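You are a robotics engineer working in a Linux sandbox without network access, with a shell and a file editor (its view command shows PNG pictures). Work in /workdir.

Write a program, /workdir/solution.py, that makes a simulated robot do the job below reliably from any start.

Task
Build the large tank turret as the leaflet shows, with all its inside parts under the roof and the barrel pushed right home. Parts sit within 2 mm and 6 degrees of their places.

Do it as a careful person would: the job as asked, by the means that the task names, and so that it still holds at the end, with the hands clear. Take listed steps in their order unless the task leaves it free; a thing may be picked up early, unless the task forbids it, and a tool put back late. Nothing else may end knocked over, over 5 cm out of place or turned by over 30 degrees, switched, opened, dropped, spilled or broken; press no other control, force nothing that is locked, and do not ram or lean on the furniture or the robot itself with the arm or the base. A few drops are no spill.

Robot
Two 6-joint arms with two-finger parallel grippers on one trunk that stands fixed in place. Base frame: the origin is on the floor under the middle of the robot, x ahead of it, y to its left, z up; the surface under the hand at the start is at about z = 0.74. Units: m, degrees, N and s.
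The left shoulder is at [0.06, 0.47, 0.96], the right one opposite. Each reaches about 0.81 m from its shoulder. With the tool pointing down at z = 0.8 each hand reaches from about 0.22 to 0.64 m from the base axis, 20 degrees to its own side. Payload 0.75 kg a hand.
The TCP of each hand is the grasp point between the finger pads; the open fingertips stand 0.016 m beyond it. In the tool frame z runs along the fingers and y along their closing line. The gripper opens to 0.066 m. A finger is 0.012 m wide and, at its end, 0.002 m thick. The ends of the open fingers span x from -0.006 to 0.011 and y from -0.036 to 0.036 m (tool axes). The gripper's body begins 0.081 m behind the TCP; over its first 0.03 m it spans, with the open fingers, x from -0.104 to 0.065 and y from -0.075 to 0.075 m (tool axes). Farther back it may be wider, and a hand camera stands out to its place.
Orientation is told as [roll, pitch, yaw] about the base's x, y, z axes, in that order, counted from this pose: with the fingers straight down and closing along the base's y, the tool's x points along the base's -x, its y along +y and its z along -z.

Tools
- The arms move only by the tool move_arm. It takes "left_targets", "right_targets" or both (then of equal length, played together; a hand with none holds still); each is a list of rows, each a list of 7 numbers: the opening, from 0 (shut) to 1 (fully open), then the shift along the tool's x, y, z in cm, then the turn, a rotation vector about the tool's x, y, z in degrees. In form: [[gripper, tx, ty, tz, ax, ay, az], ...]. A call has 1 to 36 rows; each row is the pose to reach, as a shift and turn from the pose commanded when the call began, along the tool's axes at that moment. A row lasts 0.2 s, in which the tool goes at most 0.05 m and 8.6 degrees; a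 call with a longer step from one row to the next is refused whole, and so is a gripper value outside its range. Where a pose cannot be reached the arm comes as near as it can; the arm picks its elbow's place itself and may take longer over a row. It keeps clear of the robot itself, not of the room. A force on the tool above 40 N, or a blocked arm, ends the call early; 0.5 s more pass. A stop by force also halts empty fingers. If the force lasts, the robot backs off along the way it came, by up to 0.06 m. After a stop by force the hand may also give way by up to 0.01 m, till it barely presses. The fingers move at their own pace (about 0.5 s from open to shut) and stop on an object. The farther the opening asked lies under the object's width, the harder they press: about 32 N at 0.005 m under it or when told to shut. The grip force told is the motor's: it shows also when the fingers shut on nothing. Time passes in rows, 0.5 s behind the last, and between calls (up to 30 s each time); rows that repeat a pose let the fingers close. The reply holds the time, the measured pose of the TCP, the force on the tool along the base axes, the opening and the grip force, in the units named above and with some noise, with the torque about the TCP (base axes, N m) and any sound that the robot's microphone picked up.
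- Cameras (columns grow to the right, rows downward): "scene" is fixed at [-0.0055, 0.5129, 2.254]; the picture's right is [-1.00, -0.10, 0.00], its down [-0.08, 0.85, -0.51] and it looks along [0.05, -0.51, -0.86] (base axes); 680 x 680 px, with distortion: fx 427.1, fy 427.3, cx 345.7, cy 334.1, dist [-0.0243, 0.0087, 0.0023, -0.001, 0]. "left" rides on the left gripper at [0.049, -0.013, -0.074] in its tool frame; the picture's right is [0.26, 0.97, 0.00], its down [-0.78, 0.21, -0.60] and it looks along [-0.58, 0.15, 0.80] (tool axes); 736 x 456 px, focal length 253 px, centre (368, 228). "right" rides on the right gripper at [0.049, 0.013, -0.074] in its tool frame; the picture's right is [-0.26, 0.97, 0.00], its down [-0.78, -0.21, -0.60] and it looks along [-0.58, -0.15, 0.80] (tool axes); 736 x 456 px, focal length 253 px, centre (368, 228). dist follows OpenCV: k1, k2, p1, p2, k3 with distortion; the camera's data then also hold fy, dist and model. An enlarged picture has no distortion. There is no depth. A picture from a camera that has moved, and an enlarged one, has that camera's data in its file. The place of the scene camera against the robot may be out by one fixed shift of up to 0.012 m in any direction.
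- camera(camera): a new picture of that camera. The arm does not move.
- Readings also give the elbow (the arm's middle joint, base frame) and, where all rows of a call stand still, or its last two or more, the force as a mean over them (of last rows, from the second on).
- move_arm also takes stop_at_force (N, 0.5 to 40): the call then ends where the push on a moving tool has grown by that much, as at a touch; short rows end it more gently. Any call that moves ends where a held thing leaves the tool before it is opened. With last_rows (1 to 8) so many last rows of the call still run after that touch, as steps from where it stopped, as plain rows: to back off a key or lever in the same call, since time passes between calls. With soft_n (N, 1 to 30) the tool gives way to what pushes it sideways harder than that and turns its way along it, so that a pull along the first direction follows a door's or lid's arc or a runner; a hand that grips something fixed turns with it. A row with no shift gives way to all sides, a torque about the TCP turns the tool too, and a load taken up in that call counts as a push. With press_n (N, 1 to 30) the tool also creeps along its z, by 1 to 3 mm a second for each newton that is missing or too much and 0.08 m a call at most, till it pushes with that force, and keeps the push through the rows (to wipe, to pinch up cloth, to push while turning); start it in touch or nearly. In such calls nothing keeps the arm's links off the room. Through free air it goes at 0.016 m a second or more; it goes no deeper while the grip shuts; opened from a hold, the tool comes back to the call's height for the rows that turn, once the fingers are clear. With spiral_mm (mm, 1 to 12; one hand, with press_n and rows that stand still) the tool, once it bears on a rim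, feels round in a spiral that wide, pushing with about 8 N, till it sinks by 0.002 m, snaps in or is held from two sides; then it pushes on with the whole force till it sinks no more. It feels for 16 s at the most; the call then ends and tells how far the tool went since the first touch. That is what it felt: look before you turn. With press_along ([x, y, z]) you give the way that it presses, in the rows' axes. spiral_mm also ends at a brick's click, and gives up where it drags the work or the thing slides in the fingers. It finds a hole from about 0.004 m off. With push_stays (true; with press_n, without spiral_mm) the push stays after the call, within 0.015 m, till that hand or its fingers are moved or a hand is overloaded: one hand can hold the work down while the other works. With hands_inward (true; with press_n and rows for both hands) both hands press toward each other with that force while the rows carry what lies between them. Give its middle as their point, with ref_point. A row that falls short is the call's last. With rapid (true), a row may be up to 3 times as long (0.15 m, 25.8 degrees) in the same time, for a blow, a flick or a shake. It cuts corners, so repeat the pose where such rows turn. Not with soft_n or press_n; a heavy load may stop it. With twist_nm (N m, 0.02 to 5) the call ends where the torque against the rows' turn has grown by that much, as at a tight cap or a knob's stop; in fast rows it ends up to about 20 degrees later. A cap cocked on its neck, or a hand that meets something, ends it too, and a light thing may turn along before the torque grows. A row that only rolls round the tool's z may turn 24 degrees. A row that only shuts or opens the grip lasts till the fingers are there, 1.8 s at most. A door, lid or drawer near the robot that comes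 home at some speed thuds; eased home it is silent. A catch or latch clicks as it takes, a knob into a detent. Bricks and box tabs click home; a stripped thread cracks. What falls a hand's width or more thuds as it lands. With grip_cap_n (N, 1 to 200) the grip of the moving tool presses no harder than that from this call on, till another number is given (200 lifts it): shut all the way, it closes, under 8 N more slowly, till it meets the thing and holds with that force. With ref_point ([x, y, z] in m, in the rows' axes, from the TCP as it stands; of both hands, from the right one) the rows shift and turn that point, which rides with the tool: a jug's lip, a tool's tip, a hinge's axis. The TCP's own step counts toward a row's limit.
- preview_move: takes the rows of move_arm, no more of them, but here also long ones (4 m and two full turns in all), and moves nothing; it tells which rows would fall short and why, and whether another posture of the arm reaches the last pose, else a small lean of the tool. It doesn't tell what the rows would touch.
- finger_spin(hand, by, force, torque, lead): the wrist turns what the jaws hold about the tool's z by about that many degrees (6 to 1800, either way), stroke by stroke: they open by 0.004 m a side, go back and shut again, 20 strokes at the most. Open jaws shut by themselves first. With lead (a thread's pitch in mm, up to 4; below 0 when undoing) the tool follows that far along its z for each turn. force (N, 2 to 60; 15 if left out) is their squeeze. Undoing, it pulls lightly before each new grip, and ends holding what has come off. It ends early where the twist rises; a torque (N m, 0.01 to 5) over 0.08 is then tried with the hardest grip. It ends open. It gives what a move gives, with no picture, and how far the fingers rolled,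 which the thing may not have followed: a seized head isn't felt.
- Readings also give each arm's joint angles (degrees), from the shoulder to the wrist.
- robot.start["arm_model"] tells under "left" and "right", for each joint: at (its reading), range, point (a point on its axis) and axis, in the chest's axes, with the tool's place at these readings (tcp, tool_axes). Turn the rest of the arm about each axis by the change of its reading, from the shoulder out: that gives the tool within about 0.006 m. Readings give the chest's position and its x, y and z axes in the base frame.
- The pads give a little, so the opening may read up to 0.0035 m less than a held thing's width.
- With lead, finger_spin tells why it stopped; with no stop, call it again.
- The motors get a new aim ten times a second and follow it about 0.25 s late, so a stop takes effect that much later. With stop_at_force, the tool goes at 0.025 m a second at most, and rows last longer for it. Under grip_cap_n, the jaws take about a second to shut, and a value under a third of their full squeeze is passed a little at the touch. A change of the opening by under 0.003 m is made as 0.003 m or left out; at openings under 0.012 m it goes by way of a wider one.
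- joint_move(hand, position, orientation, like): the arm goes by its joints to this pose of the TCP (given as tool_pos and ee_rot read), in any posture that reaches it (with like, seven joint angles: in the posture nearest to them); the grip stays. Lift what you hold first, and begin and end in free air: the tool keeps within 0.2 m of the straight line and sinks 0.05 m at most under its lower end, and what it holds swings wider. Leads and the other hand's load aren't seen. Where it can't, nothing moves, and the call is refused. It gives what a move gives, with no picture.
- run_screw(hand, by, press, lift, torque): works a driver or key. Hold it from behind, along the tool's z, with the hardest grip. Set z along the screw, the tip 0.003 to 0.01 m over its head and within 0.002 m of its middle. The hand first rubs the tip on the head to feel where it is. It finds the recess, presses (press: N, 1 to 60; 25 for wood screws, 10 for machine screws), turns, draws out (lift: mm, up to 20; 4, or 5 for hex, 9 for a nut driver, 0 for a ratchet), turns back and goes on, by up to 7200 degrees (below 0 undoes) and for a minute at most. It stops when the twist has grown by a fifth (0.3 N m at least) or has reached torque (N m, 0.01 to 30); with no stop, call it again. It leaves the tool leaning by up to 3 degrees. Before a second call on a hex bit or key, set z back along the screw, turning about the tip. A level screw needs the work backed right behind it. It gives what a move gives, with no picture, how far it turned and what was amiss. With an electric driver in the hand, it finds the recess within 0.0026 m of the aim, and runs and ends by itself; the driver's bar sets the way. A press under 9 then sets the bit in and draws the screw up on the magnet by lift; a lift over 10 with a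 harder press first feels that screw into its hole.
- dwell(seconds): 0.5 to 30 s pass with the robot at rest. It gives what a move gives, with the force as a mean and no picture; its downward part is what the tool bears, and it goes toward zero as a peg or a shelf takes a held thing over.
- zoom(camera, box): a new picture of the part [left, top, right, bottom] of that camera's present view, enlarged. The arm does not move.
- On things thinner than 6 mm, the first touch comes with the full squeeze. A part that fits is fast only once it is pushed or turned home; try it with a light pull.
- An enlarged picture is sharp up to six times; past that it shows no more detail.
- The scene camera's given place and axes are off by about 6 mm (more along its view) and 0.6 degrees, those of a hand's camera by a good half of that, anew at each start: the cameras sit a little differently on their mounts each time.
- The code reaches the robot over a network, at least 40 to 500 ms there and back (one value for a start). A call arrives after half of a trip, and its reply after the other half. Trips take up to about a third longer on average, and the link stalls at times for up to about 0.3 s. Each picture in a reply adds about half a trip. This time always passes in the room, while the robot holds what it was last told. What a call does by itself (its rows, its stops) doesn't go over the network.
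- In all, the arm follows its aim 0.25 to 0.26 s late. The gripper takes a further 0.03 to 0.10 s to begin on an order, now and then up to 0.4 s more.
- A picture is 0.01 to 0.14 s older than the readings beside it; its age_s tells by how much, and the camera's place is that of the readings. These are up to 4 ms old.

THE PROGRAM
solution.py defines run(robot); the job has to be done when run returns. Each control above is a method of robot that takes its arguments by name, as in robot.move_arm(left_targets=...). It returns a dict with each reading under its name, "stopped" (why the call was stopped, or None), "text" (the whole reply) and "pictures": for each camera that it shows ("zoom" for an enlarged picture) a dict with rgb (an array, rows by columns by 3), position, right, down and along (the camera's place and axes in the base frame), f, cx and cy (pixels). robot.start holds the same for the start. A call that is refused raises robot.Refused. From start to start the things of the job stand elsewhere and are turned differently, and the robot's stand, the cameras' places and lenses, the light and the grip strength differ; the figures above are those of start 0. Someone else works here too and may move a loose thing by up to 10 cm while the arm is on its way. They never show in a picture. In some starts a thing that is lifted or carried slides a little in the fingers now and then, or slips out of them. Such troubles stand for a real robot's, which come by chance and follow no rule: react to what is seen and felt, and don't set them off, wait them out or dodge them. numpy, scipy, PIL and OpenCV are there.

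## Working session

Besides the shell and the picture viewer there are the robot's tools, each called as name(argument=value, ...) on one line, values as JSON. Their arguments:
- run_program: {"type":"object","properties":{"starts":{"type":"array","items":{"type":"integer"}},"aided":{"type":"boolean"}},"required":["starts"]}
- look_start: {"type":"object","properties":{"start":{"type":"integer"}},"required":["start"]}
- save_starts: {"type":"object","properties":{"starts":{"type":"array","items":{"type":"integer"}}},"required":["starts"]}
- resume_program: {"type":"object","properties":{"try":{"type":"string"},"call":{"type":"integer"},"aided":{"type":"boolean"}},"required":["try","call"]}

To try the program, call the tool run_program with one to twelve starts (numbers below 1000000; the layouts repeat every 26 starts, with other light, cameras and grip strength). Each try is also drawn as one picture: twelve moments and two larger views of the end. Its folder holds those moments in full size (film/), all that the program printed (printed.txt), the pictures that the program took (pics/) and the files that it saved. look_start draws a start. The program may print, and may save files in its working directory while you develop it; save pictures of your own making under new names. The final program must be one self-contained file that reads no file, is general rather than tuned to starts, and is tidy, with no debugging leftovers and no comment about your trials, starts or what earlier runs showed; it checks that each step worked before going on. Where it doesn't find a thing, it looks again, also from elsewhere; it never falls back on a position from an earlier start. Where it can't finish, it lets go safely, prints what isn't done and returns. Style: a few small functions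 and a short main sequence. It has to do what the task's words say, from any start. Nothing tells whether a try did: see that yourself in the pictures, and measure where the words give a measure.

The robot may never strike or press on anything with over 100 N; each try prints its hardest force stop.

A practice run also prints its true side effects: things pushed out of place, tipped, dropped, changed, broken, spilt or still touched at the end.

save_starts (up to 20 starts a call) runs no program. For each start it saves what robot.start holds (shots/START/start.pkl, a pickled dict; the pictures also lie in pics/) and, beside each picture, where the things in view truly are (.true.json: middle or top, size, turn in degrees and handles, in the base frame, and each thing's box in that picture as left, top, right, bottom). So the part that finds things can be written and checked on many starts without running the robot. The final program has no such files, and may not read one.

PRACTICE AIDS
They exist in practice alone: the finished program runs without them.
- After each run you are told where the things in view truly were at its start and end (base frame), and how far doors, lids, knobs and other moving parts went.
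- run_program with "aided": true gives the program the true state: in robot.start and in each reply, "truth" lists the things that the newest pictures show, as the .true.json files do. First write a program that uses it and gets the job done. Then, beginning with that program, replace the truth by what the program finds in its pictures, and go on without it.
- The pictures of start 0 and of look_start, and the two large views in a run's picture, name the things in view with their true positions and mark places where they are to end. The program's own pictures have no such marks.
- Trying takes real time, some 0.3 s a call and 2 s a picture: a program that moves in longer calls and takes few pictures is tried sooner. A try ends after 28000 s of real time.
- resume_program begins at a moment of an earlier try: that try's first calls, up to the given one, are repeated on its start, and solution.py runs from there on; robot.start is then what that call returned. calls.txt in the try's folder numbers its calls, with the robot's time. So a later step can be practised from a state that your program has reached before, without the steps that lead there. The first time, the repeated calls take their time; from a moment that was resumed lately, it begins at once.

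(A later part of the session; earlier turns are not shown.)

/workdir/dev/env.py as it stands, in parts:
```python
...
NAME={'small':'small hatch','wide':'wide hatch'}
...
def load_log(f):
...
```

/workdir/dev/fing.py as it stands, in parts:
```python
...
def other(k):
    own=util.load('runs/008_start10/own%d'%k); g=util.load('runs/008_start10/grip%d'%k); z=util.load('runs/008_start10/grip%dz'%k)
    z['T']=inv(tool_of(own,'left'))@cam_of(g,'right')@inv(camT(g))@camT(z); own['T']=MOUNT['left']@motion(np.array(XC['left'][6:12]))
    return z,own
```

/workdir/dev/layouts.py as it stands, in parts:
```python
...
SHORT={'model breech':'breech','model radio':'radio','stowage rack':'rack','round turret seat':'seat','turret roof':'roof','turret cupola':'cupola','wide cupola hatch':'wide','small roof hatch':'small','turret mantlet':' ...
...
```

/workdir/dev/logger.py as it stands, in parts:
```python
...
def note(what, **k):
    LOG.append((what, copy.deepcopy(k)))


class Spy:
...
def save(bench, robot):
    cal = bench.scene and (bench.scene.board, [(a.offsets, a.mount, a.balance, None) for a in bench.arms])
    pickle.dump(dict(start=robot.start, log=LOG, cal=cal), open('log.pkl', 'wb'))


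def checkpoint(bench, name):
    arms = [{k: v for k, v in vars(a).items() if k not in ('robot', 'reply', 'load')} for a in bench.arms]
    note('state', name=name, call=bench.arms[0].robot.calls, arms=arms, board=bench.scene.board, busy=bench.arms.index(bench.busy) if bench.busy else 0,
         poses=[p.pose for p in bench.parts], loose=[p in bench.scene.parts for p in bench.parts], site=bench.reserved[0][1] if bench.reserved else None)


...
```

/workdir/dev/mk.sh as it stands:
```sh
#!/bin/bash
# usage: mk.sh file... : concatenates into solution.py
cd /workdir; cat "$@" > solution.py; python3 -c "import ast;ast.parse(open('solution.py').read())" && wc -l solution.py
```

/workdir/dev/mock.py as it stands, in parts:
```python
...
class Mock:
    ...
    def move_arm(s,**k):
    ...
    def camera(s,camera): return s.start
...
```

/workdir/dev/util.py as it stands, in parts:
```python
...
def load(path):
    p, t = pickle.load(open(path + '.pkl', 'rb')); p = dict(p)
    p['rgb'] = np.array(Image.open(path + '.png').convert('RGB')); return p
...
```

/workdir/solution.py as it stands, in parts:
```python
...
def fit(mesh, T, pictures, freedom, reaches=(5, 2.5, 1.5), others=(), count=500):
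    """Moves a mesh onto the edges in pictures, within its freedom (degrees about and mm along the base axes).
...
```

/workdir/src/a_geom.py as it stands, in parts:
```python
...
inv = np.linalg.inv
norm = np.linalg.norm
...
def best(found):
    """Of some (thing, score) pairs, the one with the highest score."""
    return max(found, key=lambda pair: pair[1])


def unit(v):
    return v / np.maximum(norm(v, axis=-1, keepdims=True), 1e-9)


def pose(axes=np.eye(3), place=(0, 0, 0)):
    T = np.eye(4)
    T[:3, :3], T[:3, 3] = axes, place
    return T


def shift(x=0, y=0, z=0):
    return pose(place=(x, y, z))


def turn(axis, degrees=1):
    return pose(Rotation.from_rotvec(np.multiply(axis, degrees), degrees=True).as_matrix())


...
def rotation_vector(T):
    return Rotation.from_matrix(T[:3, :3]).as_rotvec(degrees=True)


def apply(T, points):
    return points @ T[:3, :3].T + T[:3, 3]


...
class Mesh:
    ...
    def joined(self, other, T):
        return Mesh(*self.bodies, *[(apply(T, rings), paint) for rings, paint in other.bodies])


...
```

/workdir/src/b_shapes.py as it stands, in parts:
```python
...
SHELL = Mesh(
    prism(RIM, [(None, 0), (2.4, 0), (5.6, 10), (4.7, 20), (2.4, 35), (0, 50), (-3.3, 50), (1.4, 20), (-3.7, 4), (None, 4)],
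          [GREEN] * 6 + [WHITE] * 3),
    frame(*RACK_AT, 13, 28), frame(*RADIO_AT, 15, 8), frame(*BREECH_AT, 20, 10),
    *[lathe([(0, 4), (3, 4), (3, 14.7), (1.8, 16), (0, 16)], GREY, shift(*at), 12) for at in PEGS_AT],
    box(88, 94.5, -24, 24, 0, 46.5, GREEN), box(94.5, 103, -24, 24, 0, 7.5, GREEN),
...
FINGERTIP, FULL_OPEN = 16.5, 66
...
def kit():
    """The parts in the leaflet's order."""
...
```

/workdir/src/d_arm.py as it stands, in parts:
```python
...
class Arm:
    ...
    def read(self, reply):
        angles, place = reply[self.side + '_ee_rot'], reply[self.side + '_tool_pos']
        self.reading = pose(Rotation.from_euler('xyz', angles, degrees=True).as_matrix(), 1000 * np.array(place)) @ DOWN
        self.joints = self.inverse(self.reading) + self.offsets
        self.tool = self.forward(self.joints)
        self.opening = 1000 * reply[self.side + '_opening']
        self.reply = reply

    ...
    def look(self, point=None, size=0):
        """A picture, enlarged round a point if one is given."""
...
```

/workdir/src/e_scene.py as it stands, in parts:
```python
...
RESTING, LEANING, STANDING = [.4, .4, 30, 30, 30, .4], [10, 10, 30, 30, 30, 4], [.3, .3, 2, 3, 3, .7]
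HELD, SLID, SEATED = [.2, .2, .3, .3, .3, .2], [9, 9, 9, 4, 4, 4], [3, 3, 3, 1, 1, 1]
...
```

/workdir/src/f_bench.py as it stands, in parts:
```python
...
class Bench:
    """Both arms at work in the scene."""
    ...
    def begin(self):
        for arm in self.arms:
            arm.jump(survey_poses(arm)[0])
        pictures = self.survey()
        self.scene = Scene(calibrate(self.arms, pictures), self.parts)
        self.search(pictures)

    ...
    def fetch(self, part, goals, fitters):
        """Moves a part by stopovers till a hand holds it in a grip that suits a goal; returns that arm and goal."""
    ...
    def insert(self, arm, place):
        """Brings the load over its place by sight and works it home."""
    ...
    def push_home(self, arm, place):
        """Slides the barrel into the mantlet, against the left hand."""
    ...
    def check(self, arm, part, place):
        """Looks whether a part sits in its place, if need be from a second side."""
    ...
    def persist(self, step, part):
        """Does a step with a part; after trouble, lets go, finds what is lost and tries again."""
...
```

```bash
cd /workdir; cat > dev/x_hard.py <<'E'


def said(r):
    return [l for l in r['text'].split('\n') if not l.startswith(('time_s', 'left_', 'right_', 'chest'))]


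def true(bench, arm, *names):
    r = arm.robot.camera(camera='scene'); t = r['truth']
    for x in t['things'] if isinstance(t, dict) else t:
        if any(n in x['name'] for n in names): print('   ', x['name'], x['centre'], x['yaw'], x['tilt'], x['foot_top_z'])


def raw(arm, way, mm, n=4, grip=0, **k):
    d = arm.command[:3, :3].T @ way * mm / 10
    r = arm.robot.move_arm(**{arm.side + '_targets': [[grip, *(d * min(i + 1, n) / n), 0, 0, 0] for i in range(n + 3)]}, **k)
    was = arm.tool; arm.read(r); arm.command = arm.command @ shift(*d * 10)
    print('  raw', mm, k, 'moved', (arm.tool - was)[:3, 3], 'F', r[arm.side + '_wrist_force'], said(r))


def run(robot):
    bench = Bench(Spy(robot)); left, right = bench.arms
    try:
        bench.begin()
        bench.persist(bench.set_up_shell, bench.turret)
        release = bench.release
        def tested(arm):
            name = arm.load.name
            print(name); true(bench, arm, 'shell', name)
            if name != 'barrel':
                for _ in range(5): raw(arm, -Z, 4)
                true(bench, arm, 'shell', name)
                raw(arm, Z, 20); raw(arm, Z, 5); true(bench, arm, 'shell', name)
                raw(arm, -Z, 8); raw(arm, Z, 3)
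            release(arm)
        for part in list(bench.scene.parts[1:]):
            if part.name in ('rack', 'mantlet'):
                goals = bench.turret.pose @ part.places
                arm, T = bench.fetch(part, goals, bench.arms[:1]); place = inv(bench.turret.pose) @ T
                bench.release = tested; bench.insert(arm, place); bench.release = release
                true(bench, arm, 'shell', part.name)
                bench.check(arm, part, place)
                bench.turret.mesh = bench.turret.mesh.joined(part.mesh, place); bench.scene.parts.remove(part)
        part = bench.parts[-1]
        arm, T = bench.fetch(part, bench.turret.pose @ part.places, [right]); place = inv(bench.turret.pose) @ T
        note('part', part=part.name, call=left.robot.calls); checkpoint(bench, part.name)
        shove = bench.shove
        def hard(arm, other, place):
            short = shove(arm, other, place); way = -bench.turret.pose[:3, 0]
            true(bench, arm, 'shell', 'mantlet', 'barrel')
            for _ in range(5):
                raw(other, -way, 8, grip=other.grip / FULL_OPEN); raw(arm, way, 6)
            true(bench, arm, 'shell', 'mantlet', 'barrel'); arm.look(apply(bench.turret.pose @ place, np.zeros(3)), 40)
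            for _ in range(5):
                raw(other, way, 8, grip=other.grip / FULL_OPEN); raw(arm, -way, 6)
            true(bench, arm, 'shell', 'mantlet', 'barrel')
            return short
        bench.shove = hard
        bench.push_home(arm, place)
        true(bench, arm, 'shell', 'mantlet', 'barrel')
        bench.check(arm, part, place)
    except Trouble as trouble:
        print(trouble)
    finally:
        save(bench, robot)
E
dev/mk.sh src/*.py dev/logger.py dev/x_hard.py
```

```text
1448 solution.py
```

run_program(starts=[2], aided=true)

```text
start 2: the program ran to its end; ended at 652 s after 263 calls; force stops 1, the hardest at 40 N; side effects: none; picture: runs/032_start2/film.png
truly, at the start (base frame, m): model breech middle [0.314, 0.316, 0.762], turned 142.0 degrees; model radio middle [0.436, 0.376, 0.761], turned -91.0 degrees; stowage rack middle [0.499, 0.256, 0.763], turned 156.0 degrees; round turret seat middle [0.386, 0.044, 0.761], turned -127.0 degrees; round turret seat middle [0.504, -0.14, 0.761], turned 89.0 degrees; turret roof middle [0.562, 0.389, 0.76], turned 17.0 degrees; turret cupola middle [0.53, -0.233, 0.759], turned 73.0 degrees; wide cupola hatch middle [0.46, -0.294, 0.758], turned 165.0 degrees; small roof hatch middle [0.382, -0.357, 0.755], turned 101.0 degrees; turret mantlet middle [0.556, -0.142, 0.763], turned -130.0 degrees; model barrel middle [0.339, -0.164, 0.754], turned 107.0 degrees; turret project board middle [0.485, 0.05, 0.752], turned -90.0 degrees; large turret shell middle [0.54, 0.099, 0.773], turned -90.0 degrees
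truly, at the end (base frame, m): model breech middle [0.314, 0.316, 0.762], turned 142.0 degrees; stowage rack middle [0.403, 0.246, 0.767], turned 71.0 degrees; round turret seat middle [0.386, 0.044, 0.761], turned -127.0 degrees; round turret seat middle [0.504, -0.14, 0.761], turned 89.0 degrees; turret roof middle [0.562, 0.389, 0.76], turned 17.0 degrees; turret cupola middle [0.53, -0.233, 0.759], turned 73.0 degrees; wide cupola hatch middle [0.46, -0.294, 0.758], turned 165.0 degrees; small roof hatch middle [0.382, -0.358, 0.754], turned 101.0 degrees; turret mantlet middle [0.35, 0.091, 0.775], turned -109.0 degrees; model barrel middle [0.313, -0.014, 0.768], turned -109.0 degrees; large turret shell middle [0.384, 0.19, 0.773], turned -109.0 degrees; turret project board middle [0.485, 0.05, 0.752], turned -90.0 degrees; turret leaflet middle [0.772, 0.008, 0.873], turned -83.0 degrees
7 -0.3] F [1.9, 7.6, 0.7] ["left joints allow a turn about the tool's z of: [60.0, -280.0]", 'stops so far: 1, the hardest at 40 N']
  raw 6 {} moved [ 2.2  2.3 -1.1] F [-14.3, -25.6, 6.1] ["right joints allow a turn about the tool's z of: [180.0, -160.0]", 'stops so far: 1, the hardest at 40 N']
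    turret mantlet [0.36, 0.108, 0.774] -109.0 2 [0.755, 0.794]
    model barrel [0.323, 0.005, 0.767] -110.0 4 [0.753, 0.781]
    large turret shell [0.393, 0.208, 0.773] -109.0 0 [0.748, 0.798]
  raw 8 {} moved [ 0.4  3.1 -0.2] F [1.8, 4.9, -0.2] ["left joints allow a turn about the tool's z of: [60.0, -280.0]", 'stops so far: 1, the hardest at 40 N']
  raw 6 {} moved [ 0.3  0.3 -2.8] F [7.7, 13.2, 1.7] ["right joints allow a turn about the tool's z of: [180.0, -160.0]", 'stops so far: 1, the hardest at 40 N']
  raw 8 {} moved [-1.   0.9  0.6] F [0.8, 1.7, 1.0] ["left joints allow a turn about the tool's z of: [60.0, -280.0]", 'stops so far: 1, the hardest at 40 N']
  raw 6 {} moved [-1.5 -2.4 -0.1] F [9.0, 15.7, -2.1] ["right joints allow a turn about the tool's z of: [180.0, -160.0]", 'stops so far: 1, the hardest at 40 N']
  raw 8 {} moved [-1.1  0.8  0.3] F [-1.4, -0.7, 0.6] ["left joints allow a turn about the tool's z of: [60.0, -280.0]", 'stops so far: 1, the hardest at 40 N']
  raw 6 {} moved [-3.2 -4.9  0.7] F [8.7, 15.8, -1.0] ["right joints allow a turn about the tool's z of: [180.0, -160.0]", 'stops so far: 1, the hardest at 40 N']
  raw 8 {} moved [1.5 7.6 0.1] F [-2.2, -0.3, 0.8] ["left joints allow a turn about the tool's z of: [60.0, -290.0]", 'stops so far: 1, the hardest at 40 N']
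  raw 6 {} moved [-3.4 -5.9  1.3] F [7.9, 14.1, -0.3] ["right joints allow a turn about the tool's z of: [180.0, -160.0]", 'stops so far: 1, the hardest at 40 N']
  raw 8 {} moved [ 2.2  7.8 -0.1] F [-2.8, 0.1, -0.5] ["left joints allow a turn about the tool's z of: [60.0, -290.0]", 'stops so far: 1, the hardest at 40 N']
  raw 6 {} moved [-2.7 -5.1  0.8] F [8.4, 15.4, -0.6] ["right joints allow a turn about the tool's z of: [180.0, -160.0]", 'stops so far: 1, the hardest at 40 N']
    turret mantlet [0.349, 0.091, 0.774] -110.0 2 [0.755, 0.794]
    model barrel [0.312, -0.013, 0.767] -109.0 4 [0.752, 0.781]
    large turret shell [0.384, 0.19, 0.773] -110.0 0 [0.748, 0.798]
    turret mantlet [0.35, 0.091, 0.775] -109.0 2 [0.755, 0.794]
    model barrel [0.313, -0.014, 0.768] -109.0 7 [0.754, 0.782]
    large turret shell [0.384, 0.19, 0.773] -109.0 0 [0.748, 0.798]
```

```bash
cd /workdir; sed 's/"\(left\|right\) joints allow[^"]*",\? \?//' runs/032_start2/printed.txt | cut -c1-260
```

```text
rack
    stowage rack [0.403, 0.249, 0.767] 70.0 1 [0.752, 0.783]
    large turret shell [0.383, 0.194, 0.773] -110.0 0 [0.748, 0.798]
  raw 4 {} moved [ 0.6 -0.4  0. ] F [-2.2, 1.8, 4.7] []
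  raw 4 {} moved [ 0.2 -0.1 -0.4] F [-5.7, 2.7, 12.3] []
  raw 4 {} moved [ 1.1 -0.4 -0.3] F [-6.5, 3.5, 18.2] []
  raw 4 {} moved [ 2.  -1.1  0.1] F [-5.8, 3.3, 23.3] []
  raw 4 {} moved [ 0.9 -0.4 -0.4] F [-10.3, 6.5, 27.2] []
    stowage rack [0.408, 0.246, 0.767] 70.0 0 [0.752, 0.782]
    large turret shell [0.387, 0.191, 0.773] -110.0 0 [0.748, 0.798]
  raw 20 {} moved [-2.3  1.2  0.9] F [-0.6, -0.7, -0.2] []
  raw 5 {} moved [-2.3  1.4  0.4] F [3.9, -3.1, -5.7] []
    stowage rack [0.403, 0.25, 0.768] 70.0 2 [0.752, 0.784]
    large turret shell [0.383, 0.194, 0.773] -110.0 0 [0.748, 0.798]
  raw 8 {} moved [ 2.1 -1.2  0.1] F [0.5, -0.1, 1.7] []
  raw 3 {} moved [-0.4  0.3 -0.1] F [3.6, -1.9, -0.6] []
    stowage rack [0.405, 0.249, 0.767] 70.0 0 [0.752, 0.782]
    large turret shell [0.384, 0.193, 0.773] -110.0 0 [0.748, 0.798]
mantlet
    turret mantlet [0.347, 0.094, 0.775] -110.0 0 [0.756, 0.794]
    large turret shell [0.384, 0.193, 0.773] -110.0 0 [0.748, 0.798]
  raw 4 {} moved [ 0.5 -0.9  0.1] F [-2.4, 2.7, 4.7] []
  raw 4 {} moved [ 0.6 -1.1 -0.4] F [-3.3, 4.1, 7.6] []
  raw 4 {} moved [ 0.7 -0.8 -0.3] F [-3.4, 3.3, 11.8] []
  raw 4 {} moved [ 0.3 -0.4 -0.7] F [-5.7, 6.6, 15.9] []
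  raw 4 {} moved [ 0.8 -1.6 -0.8] F [-4.7, 5.3, 17.2] []
    turret mantlet [0.35, 0.09, 0.774] -110.0 4 [0.754, 0.794]
    large turret shell [0.385, 0.189, 0.777] -110.0 3 [0.748, 0.807]
  raw 20 {} moved [-1.2  3.2  0.8] F [1.5, -1.0, -2.4] []
  raw 5 {} moved [-1.9  2.3  0.4] F [-0.6, -0.1, -4.1] []
    turret mantlet [0.347, 0.096, 0.775] -110.0 2 [0.755, 0.795]
    large turret shell [0.383, 0.194, 0.773] -110.0 0 [0.748, 0.798]
  raw 8 {} moved [ 1.4 -2.6 -0.1] F [2.4, -3.3, 2.0] []
  raw 3 {} moved [-0.2  0.4  0. ] F [0.1, -2.7, -1.3] []
    turret mantlet [0.348, 0.093, 0.775] -110.0 1 [0.755, 0.794]
    large turret shell [0.384, 0.192, 0.773] -110.0 0 [0.748, 0.798]
    turret mantlet [0.353, 0.102, 0.774] -109.0 2 [0.755, 0.794]
    model barrel [0.317, -0.001, 0.767] -109.0 4 [0.752, 0.781]
    large turret shell [0.387, 0.202, 0.773] -109.0 0 [0.748, 0.798]
  raw 8 {} moved [ 1.3 -0.2  0. ] F [5.1, 6.8, -1.2] []
  raw 6 {} moved [0.6 0.8 1.8] F [-13.1, -25.2, 3.7] []
  raw 8 {} moved [ 1.6  0.2 -0.4] F [6.1, 11.6, -0.7] []
  raw 6 {} moved [ 1.9  1.6 -1.7] F [-15.6, -31.1, 6.6] []
  raw 8 {} moved [ 2.3  0.9 -0.3] F [7.4, 15.3, -0.1] []
  raw 6 {} moved [ 2.5  4.5 -2. ] F [-1.1, -2.5, 2.0] ['stops so far: 1, the hardest at 40 N', 'stopped in row 6 (right hand): the force on the tool passed its limit at 40 N (the readings are from after the stop); the commanded pose is now the measured one']
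  raw 8 {} moved [ 1.4  1.  -0.4] F [0.5, 2.9, -0.4] ['stops so far: 1, the hardest at 40 N']
  raw 6 {} moved [0.8 1.4 1.3] F [-12.1, -21.3, 4.5] ['stops so far: 1, the hardest at 40 N']
  raw 8 {} moved [ 2.1  0.7 -0.3] F [1.9, 7.6, 0.7] ['stops so far: 1, the hardest at 40 N']
  raw 6 {} moved [ 2.2  2.3 -1.1] F [-14.3, -25.6, 6.1] ['stops so far: 1, the hardest at 40 N']
    turret mantlet [0.36, 0.108, 0.774] -109.0 2 [0.755, 0.794]
    model barrel [0.323, 0.005, 0.767] -110.0 4 [0.753, 0.781]
    large turret shell [0.393, 0.208, 0.773] -109.0 0 [0.748, 0.798]
  raw 8 {} moved [ 0.4  3.1 -0.2] F [1.8, 4.9, -0.2] ['stops so far: 1, the hardest at 40 N']
  raw 6 {} moved [ 0.3  0.3 -2.8] F [7.7, 13.2, 1.7] ['stops so far: 1, the hardest at 40 N']
  raw 8 {} moved [-1.   0.9  0.6] F [0.8, 1.7, 1.0] ['stops so far: 1, the hardest at 40 N']
  raw 6 {} moved [-1.5 -2.4 -0.1] F [9.0, 15.7, -2.1] ['stops so far: 1, the hardest at 40 N']
  raw 8 {} moved [-1.1  0.8  0.3] F [-1.4, -0.7, 0.6] ['stops so far: 1, the hardest at 40 N']
  raw 6 {} moved [-3.2 -4.9  0.7] F [8.7, 15.8, -1.0] ['stops so far: 1, the hardest at 40 N']
  raw 8 {} moved [1.5 7.6 0.1] F [-2.2, -0.3, 0.8] ['stops so far: 1, the hardest at 40 N']
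  raw 6 {} moved [-3.4 -5.9  1.3] F [7.9, 14.1, -0.3] ['stops so far: 1, the hardest at 40 N']
  raw 8 {} moved [ 2.2  7.8 -0.1] F [-2.8, 0.1, -0.5] ['stops so far: 1, the hardest at 40 N']
  raw 6 {} moved [-2.7 -5.1  0.8] F [8.4, 15.4, -0.6] ['stops so far: 1, the hardest at 40 N']
    turret mantlet [0.349, 0.091, 0.774] -110.0 2 [0.755, 0.794]
    model barrel [0.312, -0.013, 0.767] -109.0 4 [0.752, 0.781]
    large turret shell [0.384, 0.19, 0.773] -110.0 0 [0.748, 0.798]
    turret mantlet [0.35, 0.091, 0.775] -109.0 2 [0.755, 0.794]
    model barrel [0.313, -0.014, 0.768] -109.0 7 [0.754, 0.782]
    large turret shell [0.384, 0.19, 0.773] -109.0 0 [0.748, 0.798]
```

View /workdir/runs/031_start21/film.png

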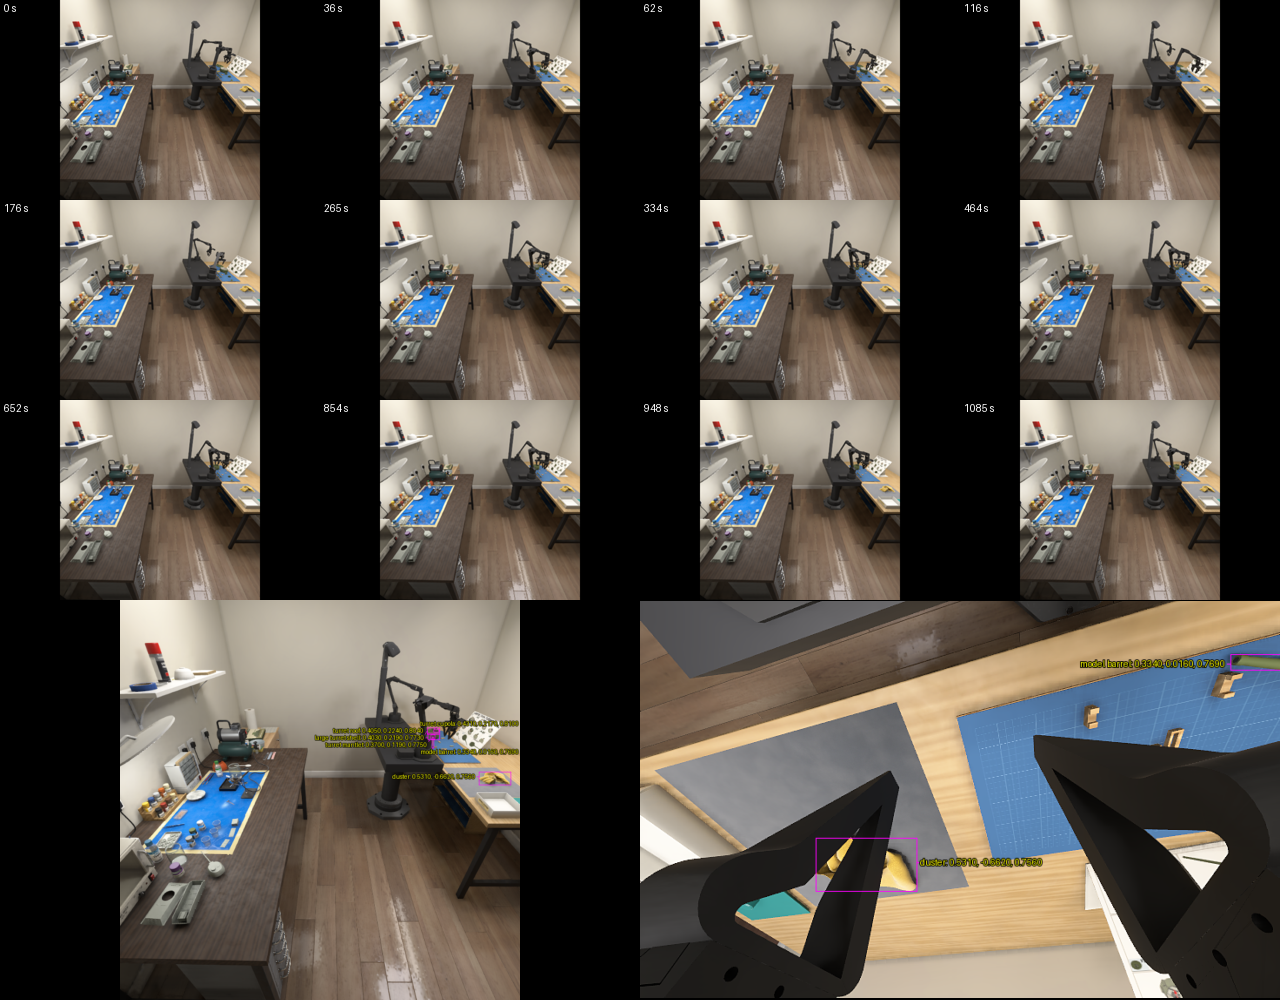

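```bash
cd /workdir/dev; cat > t_barrel.py <<'E'
from env import *
for f in sys.argv[1:]:
    L=pickle.load(open(f+'/log.pkl','rb')); on=False; i=-1; print(f)
    for w,k in L['log']:
        if w=='picture': i+=1
        if w=='part': on=k['part']=='barrel'
        if not on: continue
        if w=='truth':
            T={x['name']:x for x in (k['things'] if isinstance(k,dict) else k)}
            print('   truth',i+1,*[f"{n.split()[-1]} {T[n]['centre']} t{T[n]['tilt']} y{T[n]['yaw']}" for n in ('large turret shell','turret mantlet','model barrel') if n in T])
        if w=='shove': print('  shove back %d given %.1f short %.1f'%(k['back'],k['given'],k['short']),k['off'])
        if w in('watch','sight','check'):
            d=k['T'][:3,3]-k['was'][:3,3]; print('  ',w,i,k['T'][:3,3],'d',d,'rot',rotation_vector(k['T']@inv(k['was'])),'s %.2f'%k['score'])
        if w=='trouble': print(k); break
E
python3 t_barrel.py ../runs/031_start{5,13}
```

```text
../runs/031_start5
   truth 104 shell [0.416, 0.203, 0.773] t0 y-109.0 mantlet [0.382, 0.103, 0.775] t1 y-109.0 barrel [0.403, -0.143, 0.754] t1 y-171.0
   truth 105 shell [0.416, 0.203, 0.773] t0 y-109.0 mantlet [0.382, 0.103, 0.775] t1 y-109.0 barrel [0.336, -0.04, 0.774] t10 y-108.0
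   watch 105 [420.13 206.26 747.77] d [1.14 0.58 0.38] rot [-0.03 -0.32  1.16] s 0.32
   truth 106 shell [0.416, 0.203, 0.773] t0 y-109.0 mantlet [0.382, 0.103, 0.775] t1 y-109.0 barrel [0.336, -0.04, 0.774] t10 y-108.0
   sight 106 [366.82  48.35 774.25] d [-0.03 -0.06 -0.09] rot [-0.08  0.03  0.28] s 0.75
   watch 106 [421.65 210.17 747.54] d [ 1.52  3.91 -0.23] rot [ 0.01  0.1  -1.61] s 0.33
   truth 107 shell [0.416, 0.203, 0.773] t0 y-109.0 mantlet [0.382, 0.103, 0.775] t1 y-109.0 barrel [0.339, -0.028, 0.774] t10 y-109.0
   sight 107 [370.78  60.37 774.03] d [-0.16 -0.   -0.07] rot [-0.05  0.02  0.16] s 0.72
   watch 107 [421.9  210.36 748.25] d [0.25 0.2  0.71] rot [ 0.02 -0.18 -0.29] s 0.33
  shove back 21 given -0.1 short 21.5 [-0.58 -0.46  0.57]
  shove back 17 given -0.1 short 17.3 [-0.39 -0.33  1.48]
  shove back 13 given -0.0 short 14.8 [-0.9  -1.6   1.06]
  shove back 9 given -0.1 short 7.9 [-0.53  1.29  0.68]
  shove back 5 given -0.1 short 5.4 [-0.84 -0.28  1.17]
  shove back 1 given 0.6 short 2.8 [-0.48 -1.1   1.3 ]
  shove back -3 given 4.0 short 2.8 [ 0.44 -2.03  0.19]
  shove back -7 given 8.0 short 3.0 [ 1.35 -2.58 -2.43]
  shove back -11 given 10.1 short 2.7 [ 1.08 -4.19 -2.21]
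   truth 108 shell [0.422, 0.214, 0.773] t0 y-109.0 mantlet [0.389, 0.114, 0.775] t2 y-109.0 barrel [0.353, 0.01, 0.768] t14 y-109.0
   watch 108 [425.52 219.04 748.82] d [ 0.26 -0.89  0.53] rot [0.16 0.03 0.68] s 0.36
   check 108 [383.79  99.3  777.75] d [-1.19  0.24  3.14] rot [ 1.67 -1.41 -0.74] s 0.82
   truth 109 shell [0.422, 0.214, 0.773] t0 y-109.0 mantlet [0.389, 0.114, 0.775] t2 y-109.0 barrel [0.353, 0.01, 0.768] t14 y-109.0
   watch 109 [425.29 216.93 747.14] d [-0.23 -2.12 -1.68] rot [-0.16 -0.35  0.25] s 0.49
   check 109 [382.98  95.41 773.98] d [-2.13 -1.43  0.95] rot [ 2.44 -1.52 -0.15] s 0.67
{'text': 'the barrel is not in its place'}
../runs/031_start13
   truth 81 shell [0.337, 0.194, 0.773] t0 y-81.0 mantlet [0.354, 0.09, 0.775] t1 y-81.0 barrel [0.323, -0.213, 0.764] t0 y-90.0
   truth 82 shell [0.337, 0.194, 0.773] t0 y-81.0 mantlet [0.354, 0.09, 0.775] t1 y-81.0 barrel [0.377, -0.056, 0.775] t10 y-81.0
   watch 82 [331.34 198.97 747.34] d [ 1.49 -1.32 -0.68] rot [-0.24 -0.14  0.25] s 0.31
   truth 83 shell [0.337, 0.194, 0.773] t0 y-81.0 mantlet [0.354, 0.09, 0.775] t1 y-81.0 barrel [0.377, -0.057, 0.775] t10 y-81.0
   sight 83 [356.49  36.14 774.62] d [0.14 0.02 0.17] rot [ 0.05  0.01 -0.05] s 0.86
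   watch 83 [329.43 200.45 747.82] d [-1.91  1.48  0.48] rot [-0.02  0.04 -0.04] s 0.39
   truth 84 shell [0.337, 0.194, 0.773] t0 y-81.0 mantlet [0.354, 0.09, 0.775] t1 y-81.0 barrel [0.377, -0.049, 0.775] t11 y-81.0
   sight 84 [356.66  43.43 773.76] d [-0.   -0.02  0.08] rot [ 0.01  0.   -0.  ] s 0.86
   watch 84 [329.73 201.91 747.96] d [0.3  1.46 0.14] rot [ 0.08 -0.05  0.02] s 0.37
  shove back 21 given -1.1 short 20.8 [-0.84 -1.08  0.4 ]
  shove back 17 given -1.2 short 15.6 [ 0.2   0.17 -0.02]
  shove back 13 given -1.3 short 10.8 [0.47 1.03 0.07]
  shove back 9 given -1.3 short 8.0 [ 0.56 -0.14  0.79]
  shove back 5 given -1.3 short 3.8 [0.85 0.12 0.3 ]
  shove back 1 given -1.3 short 0.6 [ 0.84 -0.73  0.72]
  shove back -3 given -1.1 short 0.6 [ 2.44 -4.4  -0.13]
  shove back -7 given 0.2 short 0.5 [ 5.31 -6.53 -1.61]
  shove back -11 given 1.2 short 0.5 [ 7.42 -9.18 -1.87]
  shove back -15 given 2.5 short 0.2 [ 10.18 -11.12  -1.76]
  shove back -19 given 4.0 short -0.2 [ 13.55 -12.74  -2.74]
  shove back -23 given 5.1 short -0.3 [ 16.4  -15.08  -3.14]
  shove back -27 given 6.2 short -0.6 [ 19.2  -17.22  -3.  ]
   truth 85 shell [0.345, 0.217, 0.773] t0 y-82.0 mantlet [0.36, 0.113, 0.775] t2 y-82.0 barrel [0.376, 0.004, 0.768] t16 y-82.0
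   watch 85 [337.87 222.36 747.91] d [ 9.17 14.33 -0.06] rot [-0.13 -0.21 -1.3 ] s 0.40
   check 85 [356.18  97.32 773.78] d [ 0.32  0.12 -0.87] rot [-0.28  0.45 -0.45] s 0.92
```

```bash
cd /workdir/dev; cat > t_check.py <<'E'
"redo the checks of logged runs"
from env import *
import collections
K={p.name:p for p in kit()}; D=collections.defaultdict(list)
for f in sys.argv[1:]:
    arms,pics,notes,B=load_log(f); turret=SHELL; done=False
    for j,(w,k,i) in enumerate(notes):
        if w=='watch': last=k['T']
        if w=='trouble' and 'barrel' in k['text']: break
        if w=='check':
            part=K[k['part']]; p=pics[i]; goal=k['was']
            W,ws=fit(turret,last,[p],STANDING,(2.5,1.2),[(part.mesh,goal)],1200); goal=W@inv(last)@goal
            T,s=fit(part.mesh,goal,[p],SEATED,(4,2,1.2),[(turret,W)]); T0,s0=fit(part.mesh,goal,[p],[.3,.3,.3,.15,.15,.15],(2,1.2),[(turret,W)])
            d=T[:3,3]-goal[:3,3]; ray=unit(goal[:3,3]-p.camera[:3,3]); r=rotation_vector(inv(goal)@T)
            D[part.name].append(f"[{norm(d-(d@ray)*ray):.1f} {d@ray:+.1f} {norm(r[:2]):.0f} {abs(r[2])*(part.turns<7):.0f} s{s*100:.0f}/{s0*100:.0f} w{ws*100:.0f}]")
            nxt=[w for w,k,_ in notes[j+1:] if w in('part','trouble','check')]
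            if not nxt or nxt[0]=='part': turret=turret.joined(part.mesh,inv(W)@goal)
            p.blurred={}
for n in D: print(n,*D[n])
E
export OMP_NUM_THREADS=1 OPENBLAS_NUM_THREADS=1; python3 t_check.py ../runs/031_start{2,5,6,13,19,21}
```

```text
rack [0.4 +0.6 2 1 s34/34 w54] [1.0 +0.2 1 0 s43/38 w55] [0.1 -0.2 2 0 s35/33 w50] [1.3 +0.1 1 0 s35/27 w48] [0.7 +0.2 1 0 s30/29 w47] [1.3 -0.7 3 0 s36/25 w52]
radio [0.7 -0.5 2 0 s75/71 w57] [0.6 -0.3 1 0 s80/80 w57] [0.3 -0.4 2 0 s66/59 w42] [0.3 -0.4 0 0 s72/68 w52] [1.2 -0.4 2 0 s67/57 w45] [0.4 -0.4 0 0 s71/63 w58]
seat [0.7 +0.3 1 0 s60/53 w53] [0.4 +0.3 0 0 s58/54 w52] [0.3 +0.1 0 0 s87/85 w53] [0.7 +0.2 1 0 s60/55 w49] [0.2 +0.2 1 0 s83/81 w50] [0.3 +0.4 1 0 s55/52 w42] [0.2 +0.7 0 0 s50/42 w41] [0.5 +0.4 1 0 s56/47 w46] [1.1 +0.2 1 0 s49/36 w46] [0.7 +0.4 1 0 s53/45 w45] [0.5 +0.4 1 0 s54/50 w51] [0.4 +0.3 1 0 s59/57 w51]
breech [1.9 +0.5 2 1 s60/49 w58] [1.3 -0.0 1 1 s58/50 w57] [1.1 -0.3 1 0 s52/49 w57] [0.7 -0.5 0 0 s51/46 w54] [0.8 -0.2 0 0 s47/45 w54] [1.8 -0.3 4 1 s56/43 w57]
mantlet [1.1 -0.2 2 0 s72/51 w62] [1.2 -0.2 2 0 s73/57 w60] [1.3 -0.4 2 1 s56/32 w49] [0.8 +0.1 2 0 s72/61 w54] [1.0 +0.0 1 0 s70/57 w58] [1.0 -0.1 1 0 s63/52 w48]
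roof [0.1 -0.0 1 0 s58/57 w42] [0.2 +0.5 0 0 s57/56 w55] [0.7 -0.1 1 0 s54/52 w41] [0.8 -0.6 1 0 s56/52 w43] [0.3 -0.2 0 0 s51/50 w47] [1.5 -0.6 1 0 s55/38 w0]
small hatch [1.1 +0.1 2 1 s44/35 w58] [1.0 +0.1 0 1 s45/38 w56] [0.4 +0.1 2 0 s46/43 w51] [0.5 +0.0 1 0 s47/43 w53] [0.5 +0.2 1 2 s35/32 w48] [0.6 +0.1 2 0 s43/39 w55]
cupola [0.8 +0.1 1 1 s42/35 w61] [0.6 -0.5 1 1 s43/36 w60] [0.5 +0.1 0 0 s23/20 w48] [0.2 -0.2 1 0 s30/29 w57] [0.5 +0.4 1 0 s24/21 w47] [0.4 -0.4 2 1 s40/36 w55]
wide hatch [0.8 -0.1 1 0 s43/30 w47] [0.8 -0.0 0 0 s46/40 w53] [0.2 -0.2 1 0 s48/44 w37] [0.5 -0.0 0 0 s41/34 w54] [0.7 -0.1 1 0 s57/47 w42] [0.6 +0.0 1 0 s47/39 w59]
barrel [0.3 +0.2 1 0 s84/75 w41] [2.0 -2.7 2 0 s83/25 w41] [0.9 -2.1 2 0 s90/42 w55] [0.5 -0.1 0 0 s58/57 w39] [0.7 +0.8 0 0 s93/93 w44] [0.6 +0.4 1 0 s66/65 w43] [0.2 -0.0 0 0 s94/87 w45]
```

```bash
cd /workdir/dev; python3 events.py ../runs/031_start{2,5,6,13,19,21} | grep -v barrel | cut -c1-230
```

```text
031_start2: site0 P(shell) sight#27[7.3mm 4deg s0.51]
  rack@89: P sight#30[0.2mm 0deg s0.23] I-0.5 
  radio@114: Pw I-0.1 
  seat@139: P I-1.5 
  seat@163: P P sight#44[0.1mm 0deg s0.25] I-0.6 
  breech@215: P I-0.3 
  mantlet@238: P P I0.7 
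  roof@291: Pww I0.7 
  small hatch@323: P sight#63[2.4mm 6deg s0.60] Pw I0.6 
  cupola@378: P P I0.1 
  wide hatch@428: P Pww I0.9 
031_start5: site6 P(radio) P(seat) P(shell) sight#31[6.8mm 3deg s0.45]
  rack@126: P pick#32[2.0mm 6deg s0.41] P P sight#38[0.2mm 0deg s0.21] I-0.7  check#39[0.6mm 2deg s0.25]
  radio@195: Pw I0.6 
  seat@221: P P I-0.5 
  seat@271: Pw I-0.1 
  breech@302: P I0.0 
  mantlet@328: P sight#59[1.2mm 8deg s0.59] P pick#60[5.4mm 1deg s0.85]w I-0.7 
  roof@390: P I0.4  check#69[1.5mm 1deg s0.47]
  small hatch@422: P Pw I0.5 
  cupola@472: P pick#76[26.4mm 156deg s0.07] !!#76 the cupola is no longer where it was!! P P I0.6 
  wide hatch@566: P P I0.8 
031_start6: site1 P(shell) !!#26 the left arm was stopped: stopped in row 5 (left hand): the held thing left!! site1 P(shell) sight#43[4.6mm 1deg s0.30]
  rack@150: P P sight#47[0.1mm 0deg s0.27] watch#47[3mm s0.45] sight#48[0.1mm 0deg s0.19]w I-0.1  check#49[0.3mm 2deg s0.25]
  radio@199: Pw I0.6 
  seat@229: P I-0.4 
  seat@255: Pwwww I1.6 
  breech@293: Pw I0.8 
  mantlet@322: P P I0.5 
  roof@377: Pw I0.7 
  small hatch@408: P P sight#81[0.4mm 0deg s0.26] I1.0 
  cupola@458: P P I0.1  check#89[0.5mm 0deg s0.23]
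  wide hatch@507: P P I-0.3 
031_start13: site17 P(seat) P(roof) P(shell)
  rack@133: P sight#33[0.5mm 0deg s0.27] sight#34[0.2mm 0deg s0.25]w I-0.6  check#35[1.1mm 1deg s0.26]
  radio@162: Pw I-0.1 
  seat@188: Pw I-1.5 
  seat@217: P sight#46[0.1mm 0deg s0.25] I-0.9 
  breech@240: P I0.6 
  mantlet@268: P P I-0.2 
  roof@319: P I-0.0 
  small hatch@342: P P I-0.7 
  cupola@385: P P I0.0 
  wide hatch@433: P P I0.2 
031_start19: site12 P(rack) pick#26[5.6mm 176deg s0.36] P(rack) pick#27[5.5mm 176deg s0.57] P(rack) P(seat) P(breech) P(shell) sight#35[7.7mm 3deg s0.45]
  rack@154: P sight#37[0.2mm 0deg s0.26] sight#38[0.2mm 0deg s0.21]w I-0.4  check#39[0.8mm 4deg s0.22]
  radio@187: Pw I0.5 
  seat@222: Pw I-0.1 
  seat@247: P sight#50[0.2mm 0deg s0.27] I0.3 
  breech@271: Pw I0.9 
  mantlet@302: P P I0.5 
  roof@361: P !!#63 the fingers did not close on the roof!! P I0.0 
  small hatch@409: P Pw I0.0 
  cupola@453: P pick#75[15.6mm 91deg s0.05] !!#75 the cupola is no longer where it was!! P P I0.3  check#96[0.7mm 1deg s0.25]
  wide hatch@544: P Pw I0.0 
031_start21: site0 P(shell) sight#27[6.5mm 3deg s0.46]
  rack@87: P sight#30[0.3mm 0deg s0.23] I0.3  check#31[0.4mm 3deg s0.25]
  radio@116: Pw I-0.5 
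  seat@141: P I0.4 
  seat@173: P I-0.8 
  breech@198: P I0.9  check#47[0.6mm 4deg s0.38]
  mantlet@222: P P I0.3 
  roof@277: P I0.0  check#58[1.6mm 1deg s0.51]
  small hatch@304: P P pick#61[4.3mm 0deg s0.69] I0.2 
  cupola@351: P pick#65[0.6mm 6deg s0.68] Pw I0.7 
  wide hatch@399: P P I0.4 
```

```bash
cd /workdir/dev; python3 - <<'E'
from env import *
import collections
D=collections.defaultdict(list)
for f in sorted(glob.glob('../runs/031*')):
    L=pickle.load(open(f+'/log.pkl','rb'))
    for w,k in L['log']:
        if w=='pick': n=k['part']
        if w=='gripped': D[n,round(k['width'],1)].append(round(k['opening']-k['width'],1))
for k in sorted(D): print(k,D[k])
L=pickle.load(open('../runs/031_start19/log.pkl','rb')); log=L['log']
j=[i for i,(w,k) in enumerate(log) if w=='trouble'][0]
for w,k in log[j-26:j+1]:
    if w in('gripped','said','pick','nudge'): print(w,k)
    if w=='sent': print(w,k['opening'],k['wrench'])
E
cat > judge.py <<'E'
"true offsets of the parts from their places, from the last truth that shows each with the shell"
from env import *
K=kit()
for f in sys.argv[1:]:
    L=pickle.load(open(f+'/log.pkl','rb')); last={}
    for w,k in L['log']:
        if w!='truth': continue
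        T=[(NAME.get(SHORT.get(x['name']),SHORT.get(x['name'],x['name'])),x) for x in (k['things'] if isinstance(k,dict) else k) if 'centre' in x]
        s=[x for n,x in T if n=='shell']
        if not s: continue
        S=shift(*1000*np.array(s[0]['centre']))@turn(Z,s[0]['yaw'])@shift(-5.0,0,-25)
        for j,p in enumerate(K[1:]):
            c=[(apply(inv(S),1000*np.array(x['centre']))-apply(p.places[0],p.mesh.middle),x) for n,x in T if n==p.name]
            if c:
                d,x=min(c,key=lambda t:norm(t[0]))
                if norm(d)<15 or p.name!='seat': last[j]=(d,(x['yaw']-s[0]['yaw']+180/p.turns)%(360/p.turns)-180/p.turns,x['tilt'])
    out=[]
    for j,p in enumerate(K[1:]):
        if j not in last: out.append(p.name+' unseen'); continue
        d,yaw,tilt=last[j]
        if p.name=='barrel': d=d+[0,0,5.5]; tilt=0; d[1]/=2
        bad=np.abs(d).max()>1.9 or (p.turns<7 and abs(yaw)>3) or tilt>2
        out.append(f"{p.name[:5]} {d.round(0).astype(int)} y{yaw*(p.turns<7):.0f} t{tilt}".replace('  ',' ').replace('[ ','[') if bad or os.environ.get('ALL') else '.')
    print(f.split('/')[-1],*out)
E
ALL=1 python3 judge.py ../runs/031_start{2,6,13,19,21}
```

```text
('barrel', np.float64(12.3)) [np.float64(-0.8), np.float64(-0.8), np.float64(-1.0), np.float64(-1.1), np.float64(-0.8), np.float64(-1.3), np.float64(-2.2), np.float64(-1.3), np.float64(-0.8), np.float64(-0.8), np.float64(-0.8)]
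('breech', np.int64(24)) [np.float64(-1.0), np.float64(-1.0), np.float64(-1.0), np.float64(-1.4), np.float64(-1.3), np.float64(-1.2), np.float64(-1.3)]
('cupola', np.int64(46)) [np.float64(-2.5), np.float64(-2.5), np.float64(-2.3), np.float64(-1.8), np.float64(-1.1), np.float64(-2.7), np.float64(-1.1), np.float64(-1.1), np.float64(-1.1), np.float64(-2.3), np.float64(-2.5), np.float64(-2.5)]
('mantlet', np.int64(5)) [np.float64(-1.2)]
('mantlet', np.int64(22)) [np.float64(-1.1), np.float64(-1.1), np.float64(-1.0), np.float64(-1.3), np.float64(-1.3), np.float64(-1.2), np.float64(-1.2), np.float64(-0.9), np.float64(-1.2)]
('mantlet', np.int64(40)) [np.float64(-1.0), np.float64(-1.3)]
('rack', np.float64(25.5)) [np.float64(-1.3), np.float64(-1.3), np.float64(-1.3), np.float64(-1.3), np.float64(-1.4), np.float64(-1.5), np.float64(-1.5), np.float64(-1.5)]
('rack', np.float64(56.0)) [np.float64(-1.3), np.float64(-1.3)]
('radio', np.int64(30)) [np.float64(-1.0), np.float64(-1.0), np.float64(-1.1), np.float64(-1.1), np.float64(-1.2), np.float64(-1.2), np.float64(-1.2)]
('roof', np.float64(22.0)) [np.float64(-1.2)]
('roof', np.float64(24.5)) [np.float64(0.1), np.float64(0.1), np.float64(2.5), np.float64(0.5), np.float64(0.3), np.float64(0.0), np.float64(0.5)]
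('seat', np.int64(22)) [np.float64(-1.5), np.float64(-1.8), np.float64(-1.5), np.float64(-1.4), np.float64(-1.4), np.float64(-1.4), np.float64(-1.7), np.float64(-1.7), np.float64(-1.3), np.float64(-1.6), np.float64(-1.6), np.float64(-1.5), np.float64(-1.6), np.float64(-1.6), np.float64(-1.6), np.float64(-1.6), np.float64(-1.5), np.float64(-1.5)]
('shell', np.int64(6)) [np.float64(0.7), np.float64(0.2), np.float64(0.2), np.float64(0.4), np.float64(-0.7), np.float64(0.2), np.float64(0.5), np.float64(0.3)]
('small hatch', np.float64(5.0)) [np.float64(-1.1), np.float64(-1.1), np.float64(-1.0), np.float64(-1.1), np.float64(-1.1), np.float64(-1.2), np.float64(-1.2), np.float64(-1.2), np.float64(-1.3)]
('small hatch', np.float64(18.6)) [np.float64(-1.6), np.float64(-1.8)]
('small hatch', np.float64(34.0)) [np.float64(-1.8)]
('wide hatch', np.int64(13)) [np.float64(-1.5), np.float64(-1.5), np.float64(-1.5), np.float64(-1.5), np.float64(-1.7), np.float64(-1.7), np.float64(-1.6), np.float64(-1.6), np.float64(-1.5), np.float64(-1.5), np.float64(-1.5), np.float64(-1.5)]
sent 41.0 [-2.5, 1.6, -1.1, 0.06, 0.09, -0.05]
nudge {'miss': np.float64(1.2636244415215694)}
said {'call': 373, 'text': ["left joints allow a turn about the tool's z of: [330.0, -10.0]"], 'stopped': None}
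sent 41.0 [-2.6, 0.6, -1.7, 0.07, 0.0, -0.05]
nudge {'miss': np.float64(1.081015991128938)}
said {'call': 374, 'text': ["left joints allow a turn about the tool's z of: [330.0, -10.0]"], 'stopped': None}
sent 41.0 [-5.7, 0.2, -1.4, 0.1, -0.09, 0.01]
nudge {'miss': np.float64(1.1386418908789147)}
said {'call': 375, 'text': ["left joints allow a turn about the tool's z of: [330.0, -10.0]"], 'stopped': None}
sent 41.0 [-4.7, -0.1, -0.2, -0.08, 0.03, -0.05]
nudge {'miss': np.float64(1.386500031756454)}
said {'call': 376, 'text': ["left joints allow a turn about the tool's z of: [330.0, -10.0]"], 'stopped': None}
sent 41.0 [-12.8, -1.1, 0.1, -0.06, -0.08, 0.0]
nudge {'miss': np.float64(2.055133237760107)}
said {'call': 377, 'text': ["left joints allow a turn about the tool's z of: [330.0, -10.0]"], 'stopped': None}
sent 41.0 [-10.1, 0.2, -0.1, -0.07, -0.1, -0.04]
nudge {'miss': np.float64(0.8873908363576183)}
said {'call': 378, 'text': ["left joints allow a turn about the tool's z of: [330.0, -10.0]"], 'stopped': None}
sent 27.0 [13.0, -0.6, 0.0, 0.04, 0.13, 0.0]
gripped {'opening': 27.0, 'width': np.float64(24.5), 'miss': array([[ 1.  , -0.  , -0.01,  0.24],
       [ 0.  ,  1.  ,  0.  ,  0.1 ],
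       [ 0.01, -0.  ,  1.  , -1.21],
       [ 0.  ,  0.  ,  0.  ,  1.  ]])}
031_start2 rack [1 0 0] y0 t0 radio [0 -1 -1] y0 t0 seat [1 0 0] y0 t0 seat [0 1 0] y-0 t0 breec [0 0 -1] y0 t0 mantl [-1 0 0] y0 t2 roof [1 1 0] y0 t0 small [1 1 0] y3 t0 cupol [1 -1 0] y-3 t0 wide [1 -1 0] y-0 t0 barre [-1 0 0] y0 t0
031_start6 rack [0 0 0] y0 t0 radio [1 0 -1] y0 t0 seat [0 -1 0] y0 t0 seat [0 0 0] y-0 t0 breec [1 0 -1] y0 t0 mantl [0 1 0] y0 t2 roof [0 1 0] y0 t0 small [0 1 0] y1 t0 cupol [0 0 0] y0 t0 wide [-1 0 0] y-0 t0 barre [-1 0 0] y0 t0
031_start13 rack [1 0 0] y0 t0 radio [0 0 -1] y0 t0 seat [1 0 0] y-0 t0 seat [1 0 0] y0 t0 breec [1 0 -1] y0 t0 mantl [-1 0 0] y0 t2 roof [0 1 0] y0 t0 small [0 0 0] y0 t0 cupol [1 0 0] y0 t0 wide [1 0 0] y-0 t0 barre [0 1 -1] y0 t0
031_start19 rack [0 0 0] y0 t0 radio [-1 0 -1] y0 t0 seat [0 -1 0] y0 t0 seat [0 0 0] y0 t0 breec [0 0 -1] y0 t0 mantl [-1 1 0] y0 t2 roof [-1 0 0] y0 t0 small [0 0 0] y0 t0 cupol [-1 0 0] y-1 t0 wide [-1 0 0] y-0 t0 barre [-1 1 0] y0 t0
031_start21 rack [0 0 0] y0 t0 radio [0 -1 -1] y0 t0 seat [0 0 0] y-0 t0 seat [0 0 0] y-0 t0 breec [0 1 -1] y0 t0 mantl [0 1 0] y0 t2 roof [0 0 0] y0 t0 small [0 1 0] y0 t0 cupol [0 0 0] y-17 t0 wide [0 -1 0] y0 t0 barre [-1 0 0] y0 t0
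```

```bash
cd /workdir/dev; cat > t_cup.py <<'E'
from env import *
part=[p for p in kit() if p.name=='cupola'][0]; ims=[]
for f in sys.argv[1:]:
    arms,pics,notes,B=load_log(f); out=''
    for w,k,i in notes:
        if w in('search','pick','sight') and k.get('best',k['part'])=='cupola' and k['score']>.2:
            t=[x for n,x in pics[i].truth or [] if n=='cupola']
            if not t: continue
            e=lambda T:(np.degrees(np.arctan2(T[1,0],T[0,0]))-t[0]['yaw']+30)%60-30
            p=pics[i]; r=[(a,fit(part.mesh,k['T']@turn(Z,a),[p],[.3]*6,(1.5,),count=900)[1]) for a in range(-30,30,4)]; a,s=best(r)
            out+=f" {w}#{i} {e(k['T']):.0f}>{e(k['T']@turn(Z,a)):.0f}({100*(s-np.median([x for _,x in r])):.1f})"
    print(f[-7:],out)
E
python3 t_cup.py ../runs/031_start{2,5,6,13,19,21}
```

```text
_start2  search#18 -0>30(1.4) pick#68 -0>-2(2.6) sight#69 -0>-2(2.4) pick#70 -0>-18(2.2) sight#71 -0>-6(0.5) sight#72 -0>-10(0.5)
_start5  search#18 8>-10(0.9) search#91 1>-21(0.7) pick#92 0>10(3.5) sight#93 1>15(0.9) pick#94 3>1(1.4) sight#95 2>0(1.7) sight#96 2>0(2.2)
_start6  search#18 -2>28(0.8) pick#84 -1>1(2.0) sight#85 -1>1(2.5) pick#86 -0>18(1.5) sight#87 -0>2(1.8) sight#88 -0>2(2.1)
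start13  search#18 1>-5(1.9) pick#69 0>-2(3.9) sight#70 0>2(0.8) pick#71 0>2(1.8) sight#72 1>-5(1.1) sight#73 0>-10(0.9)
start19  search#19 -2>-4(1.0) search#90 0>-14(1.2) pick#91 1>-9(1.7) sight#92 1>7(0.9) pick#93 -2>16(0.9) sight#94 -3>3(2.6) sight#95 -3>-1(2.8)
start21  search#19 20>14(0.8) pick#65 15>-7(2.4) sight#66 15>1(2.3) pick#67 16>18(0.9) sight#68 16>6(1.4) sight#69 16>6(1.7)
```

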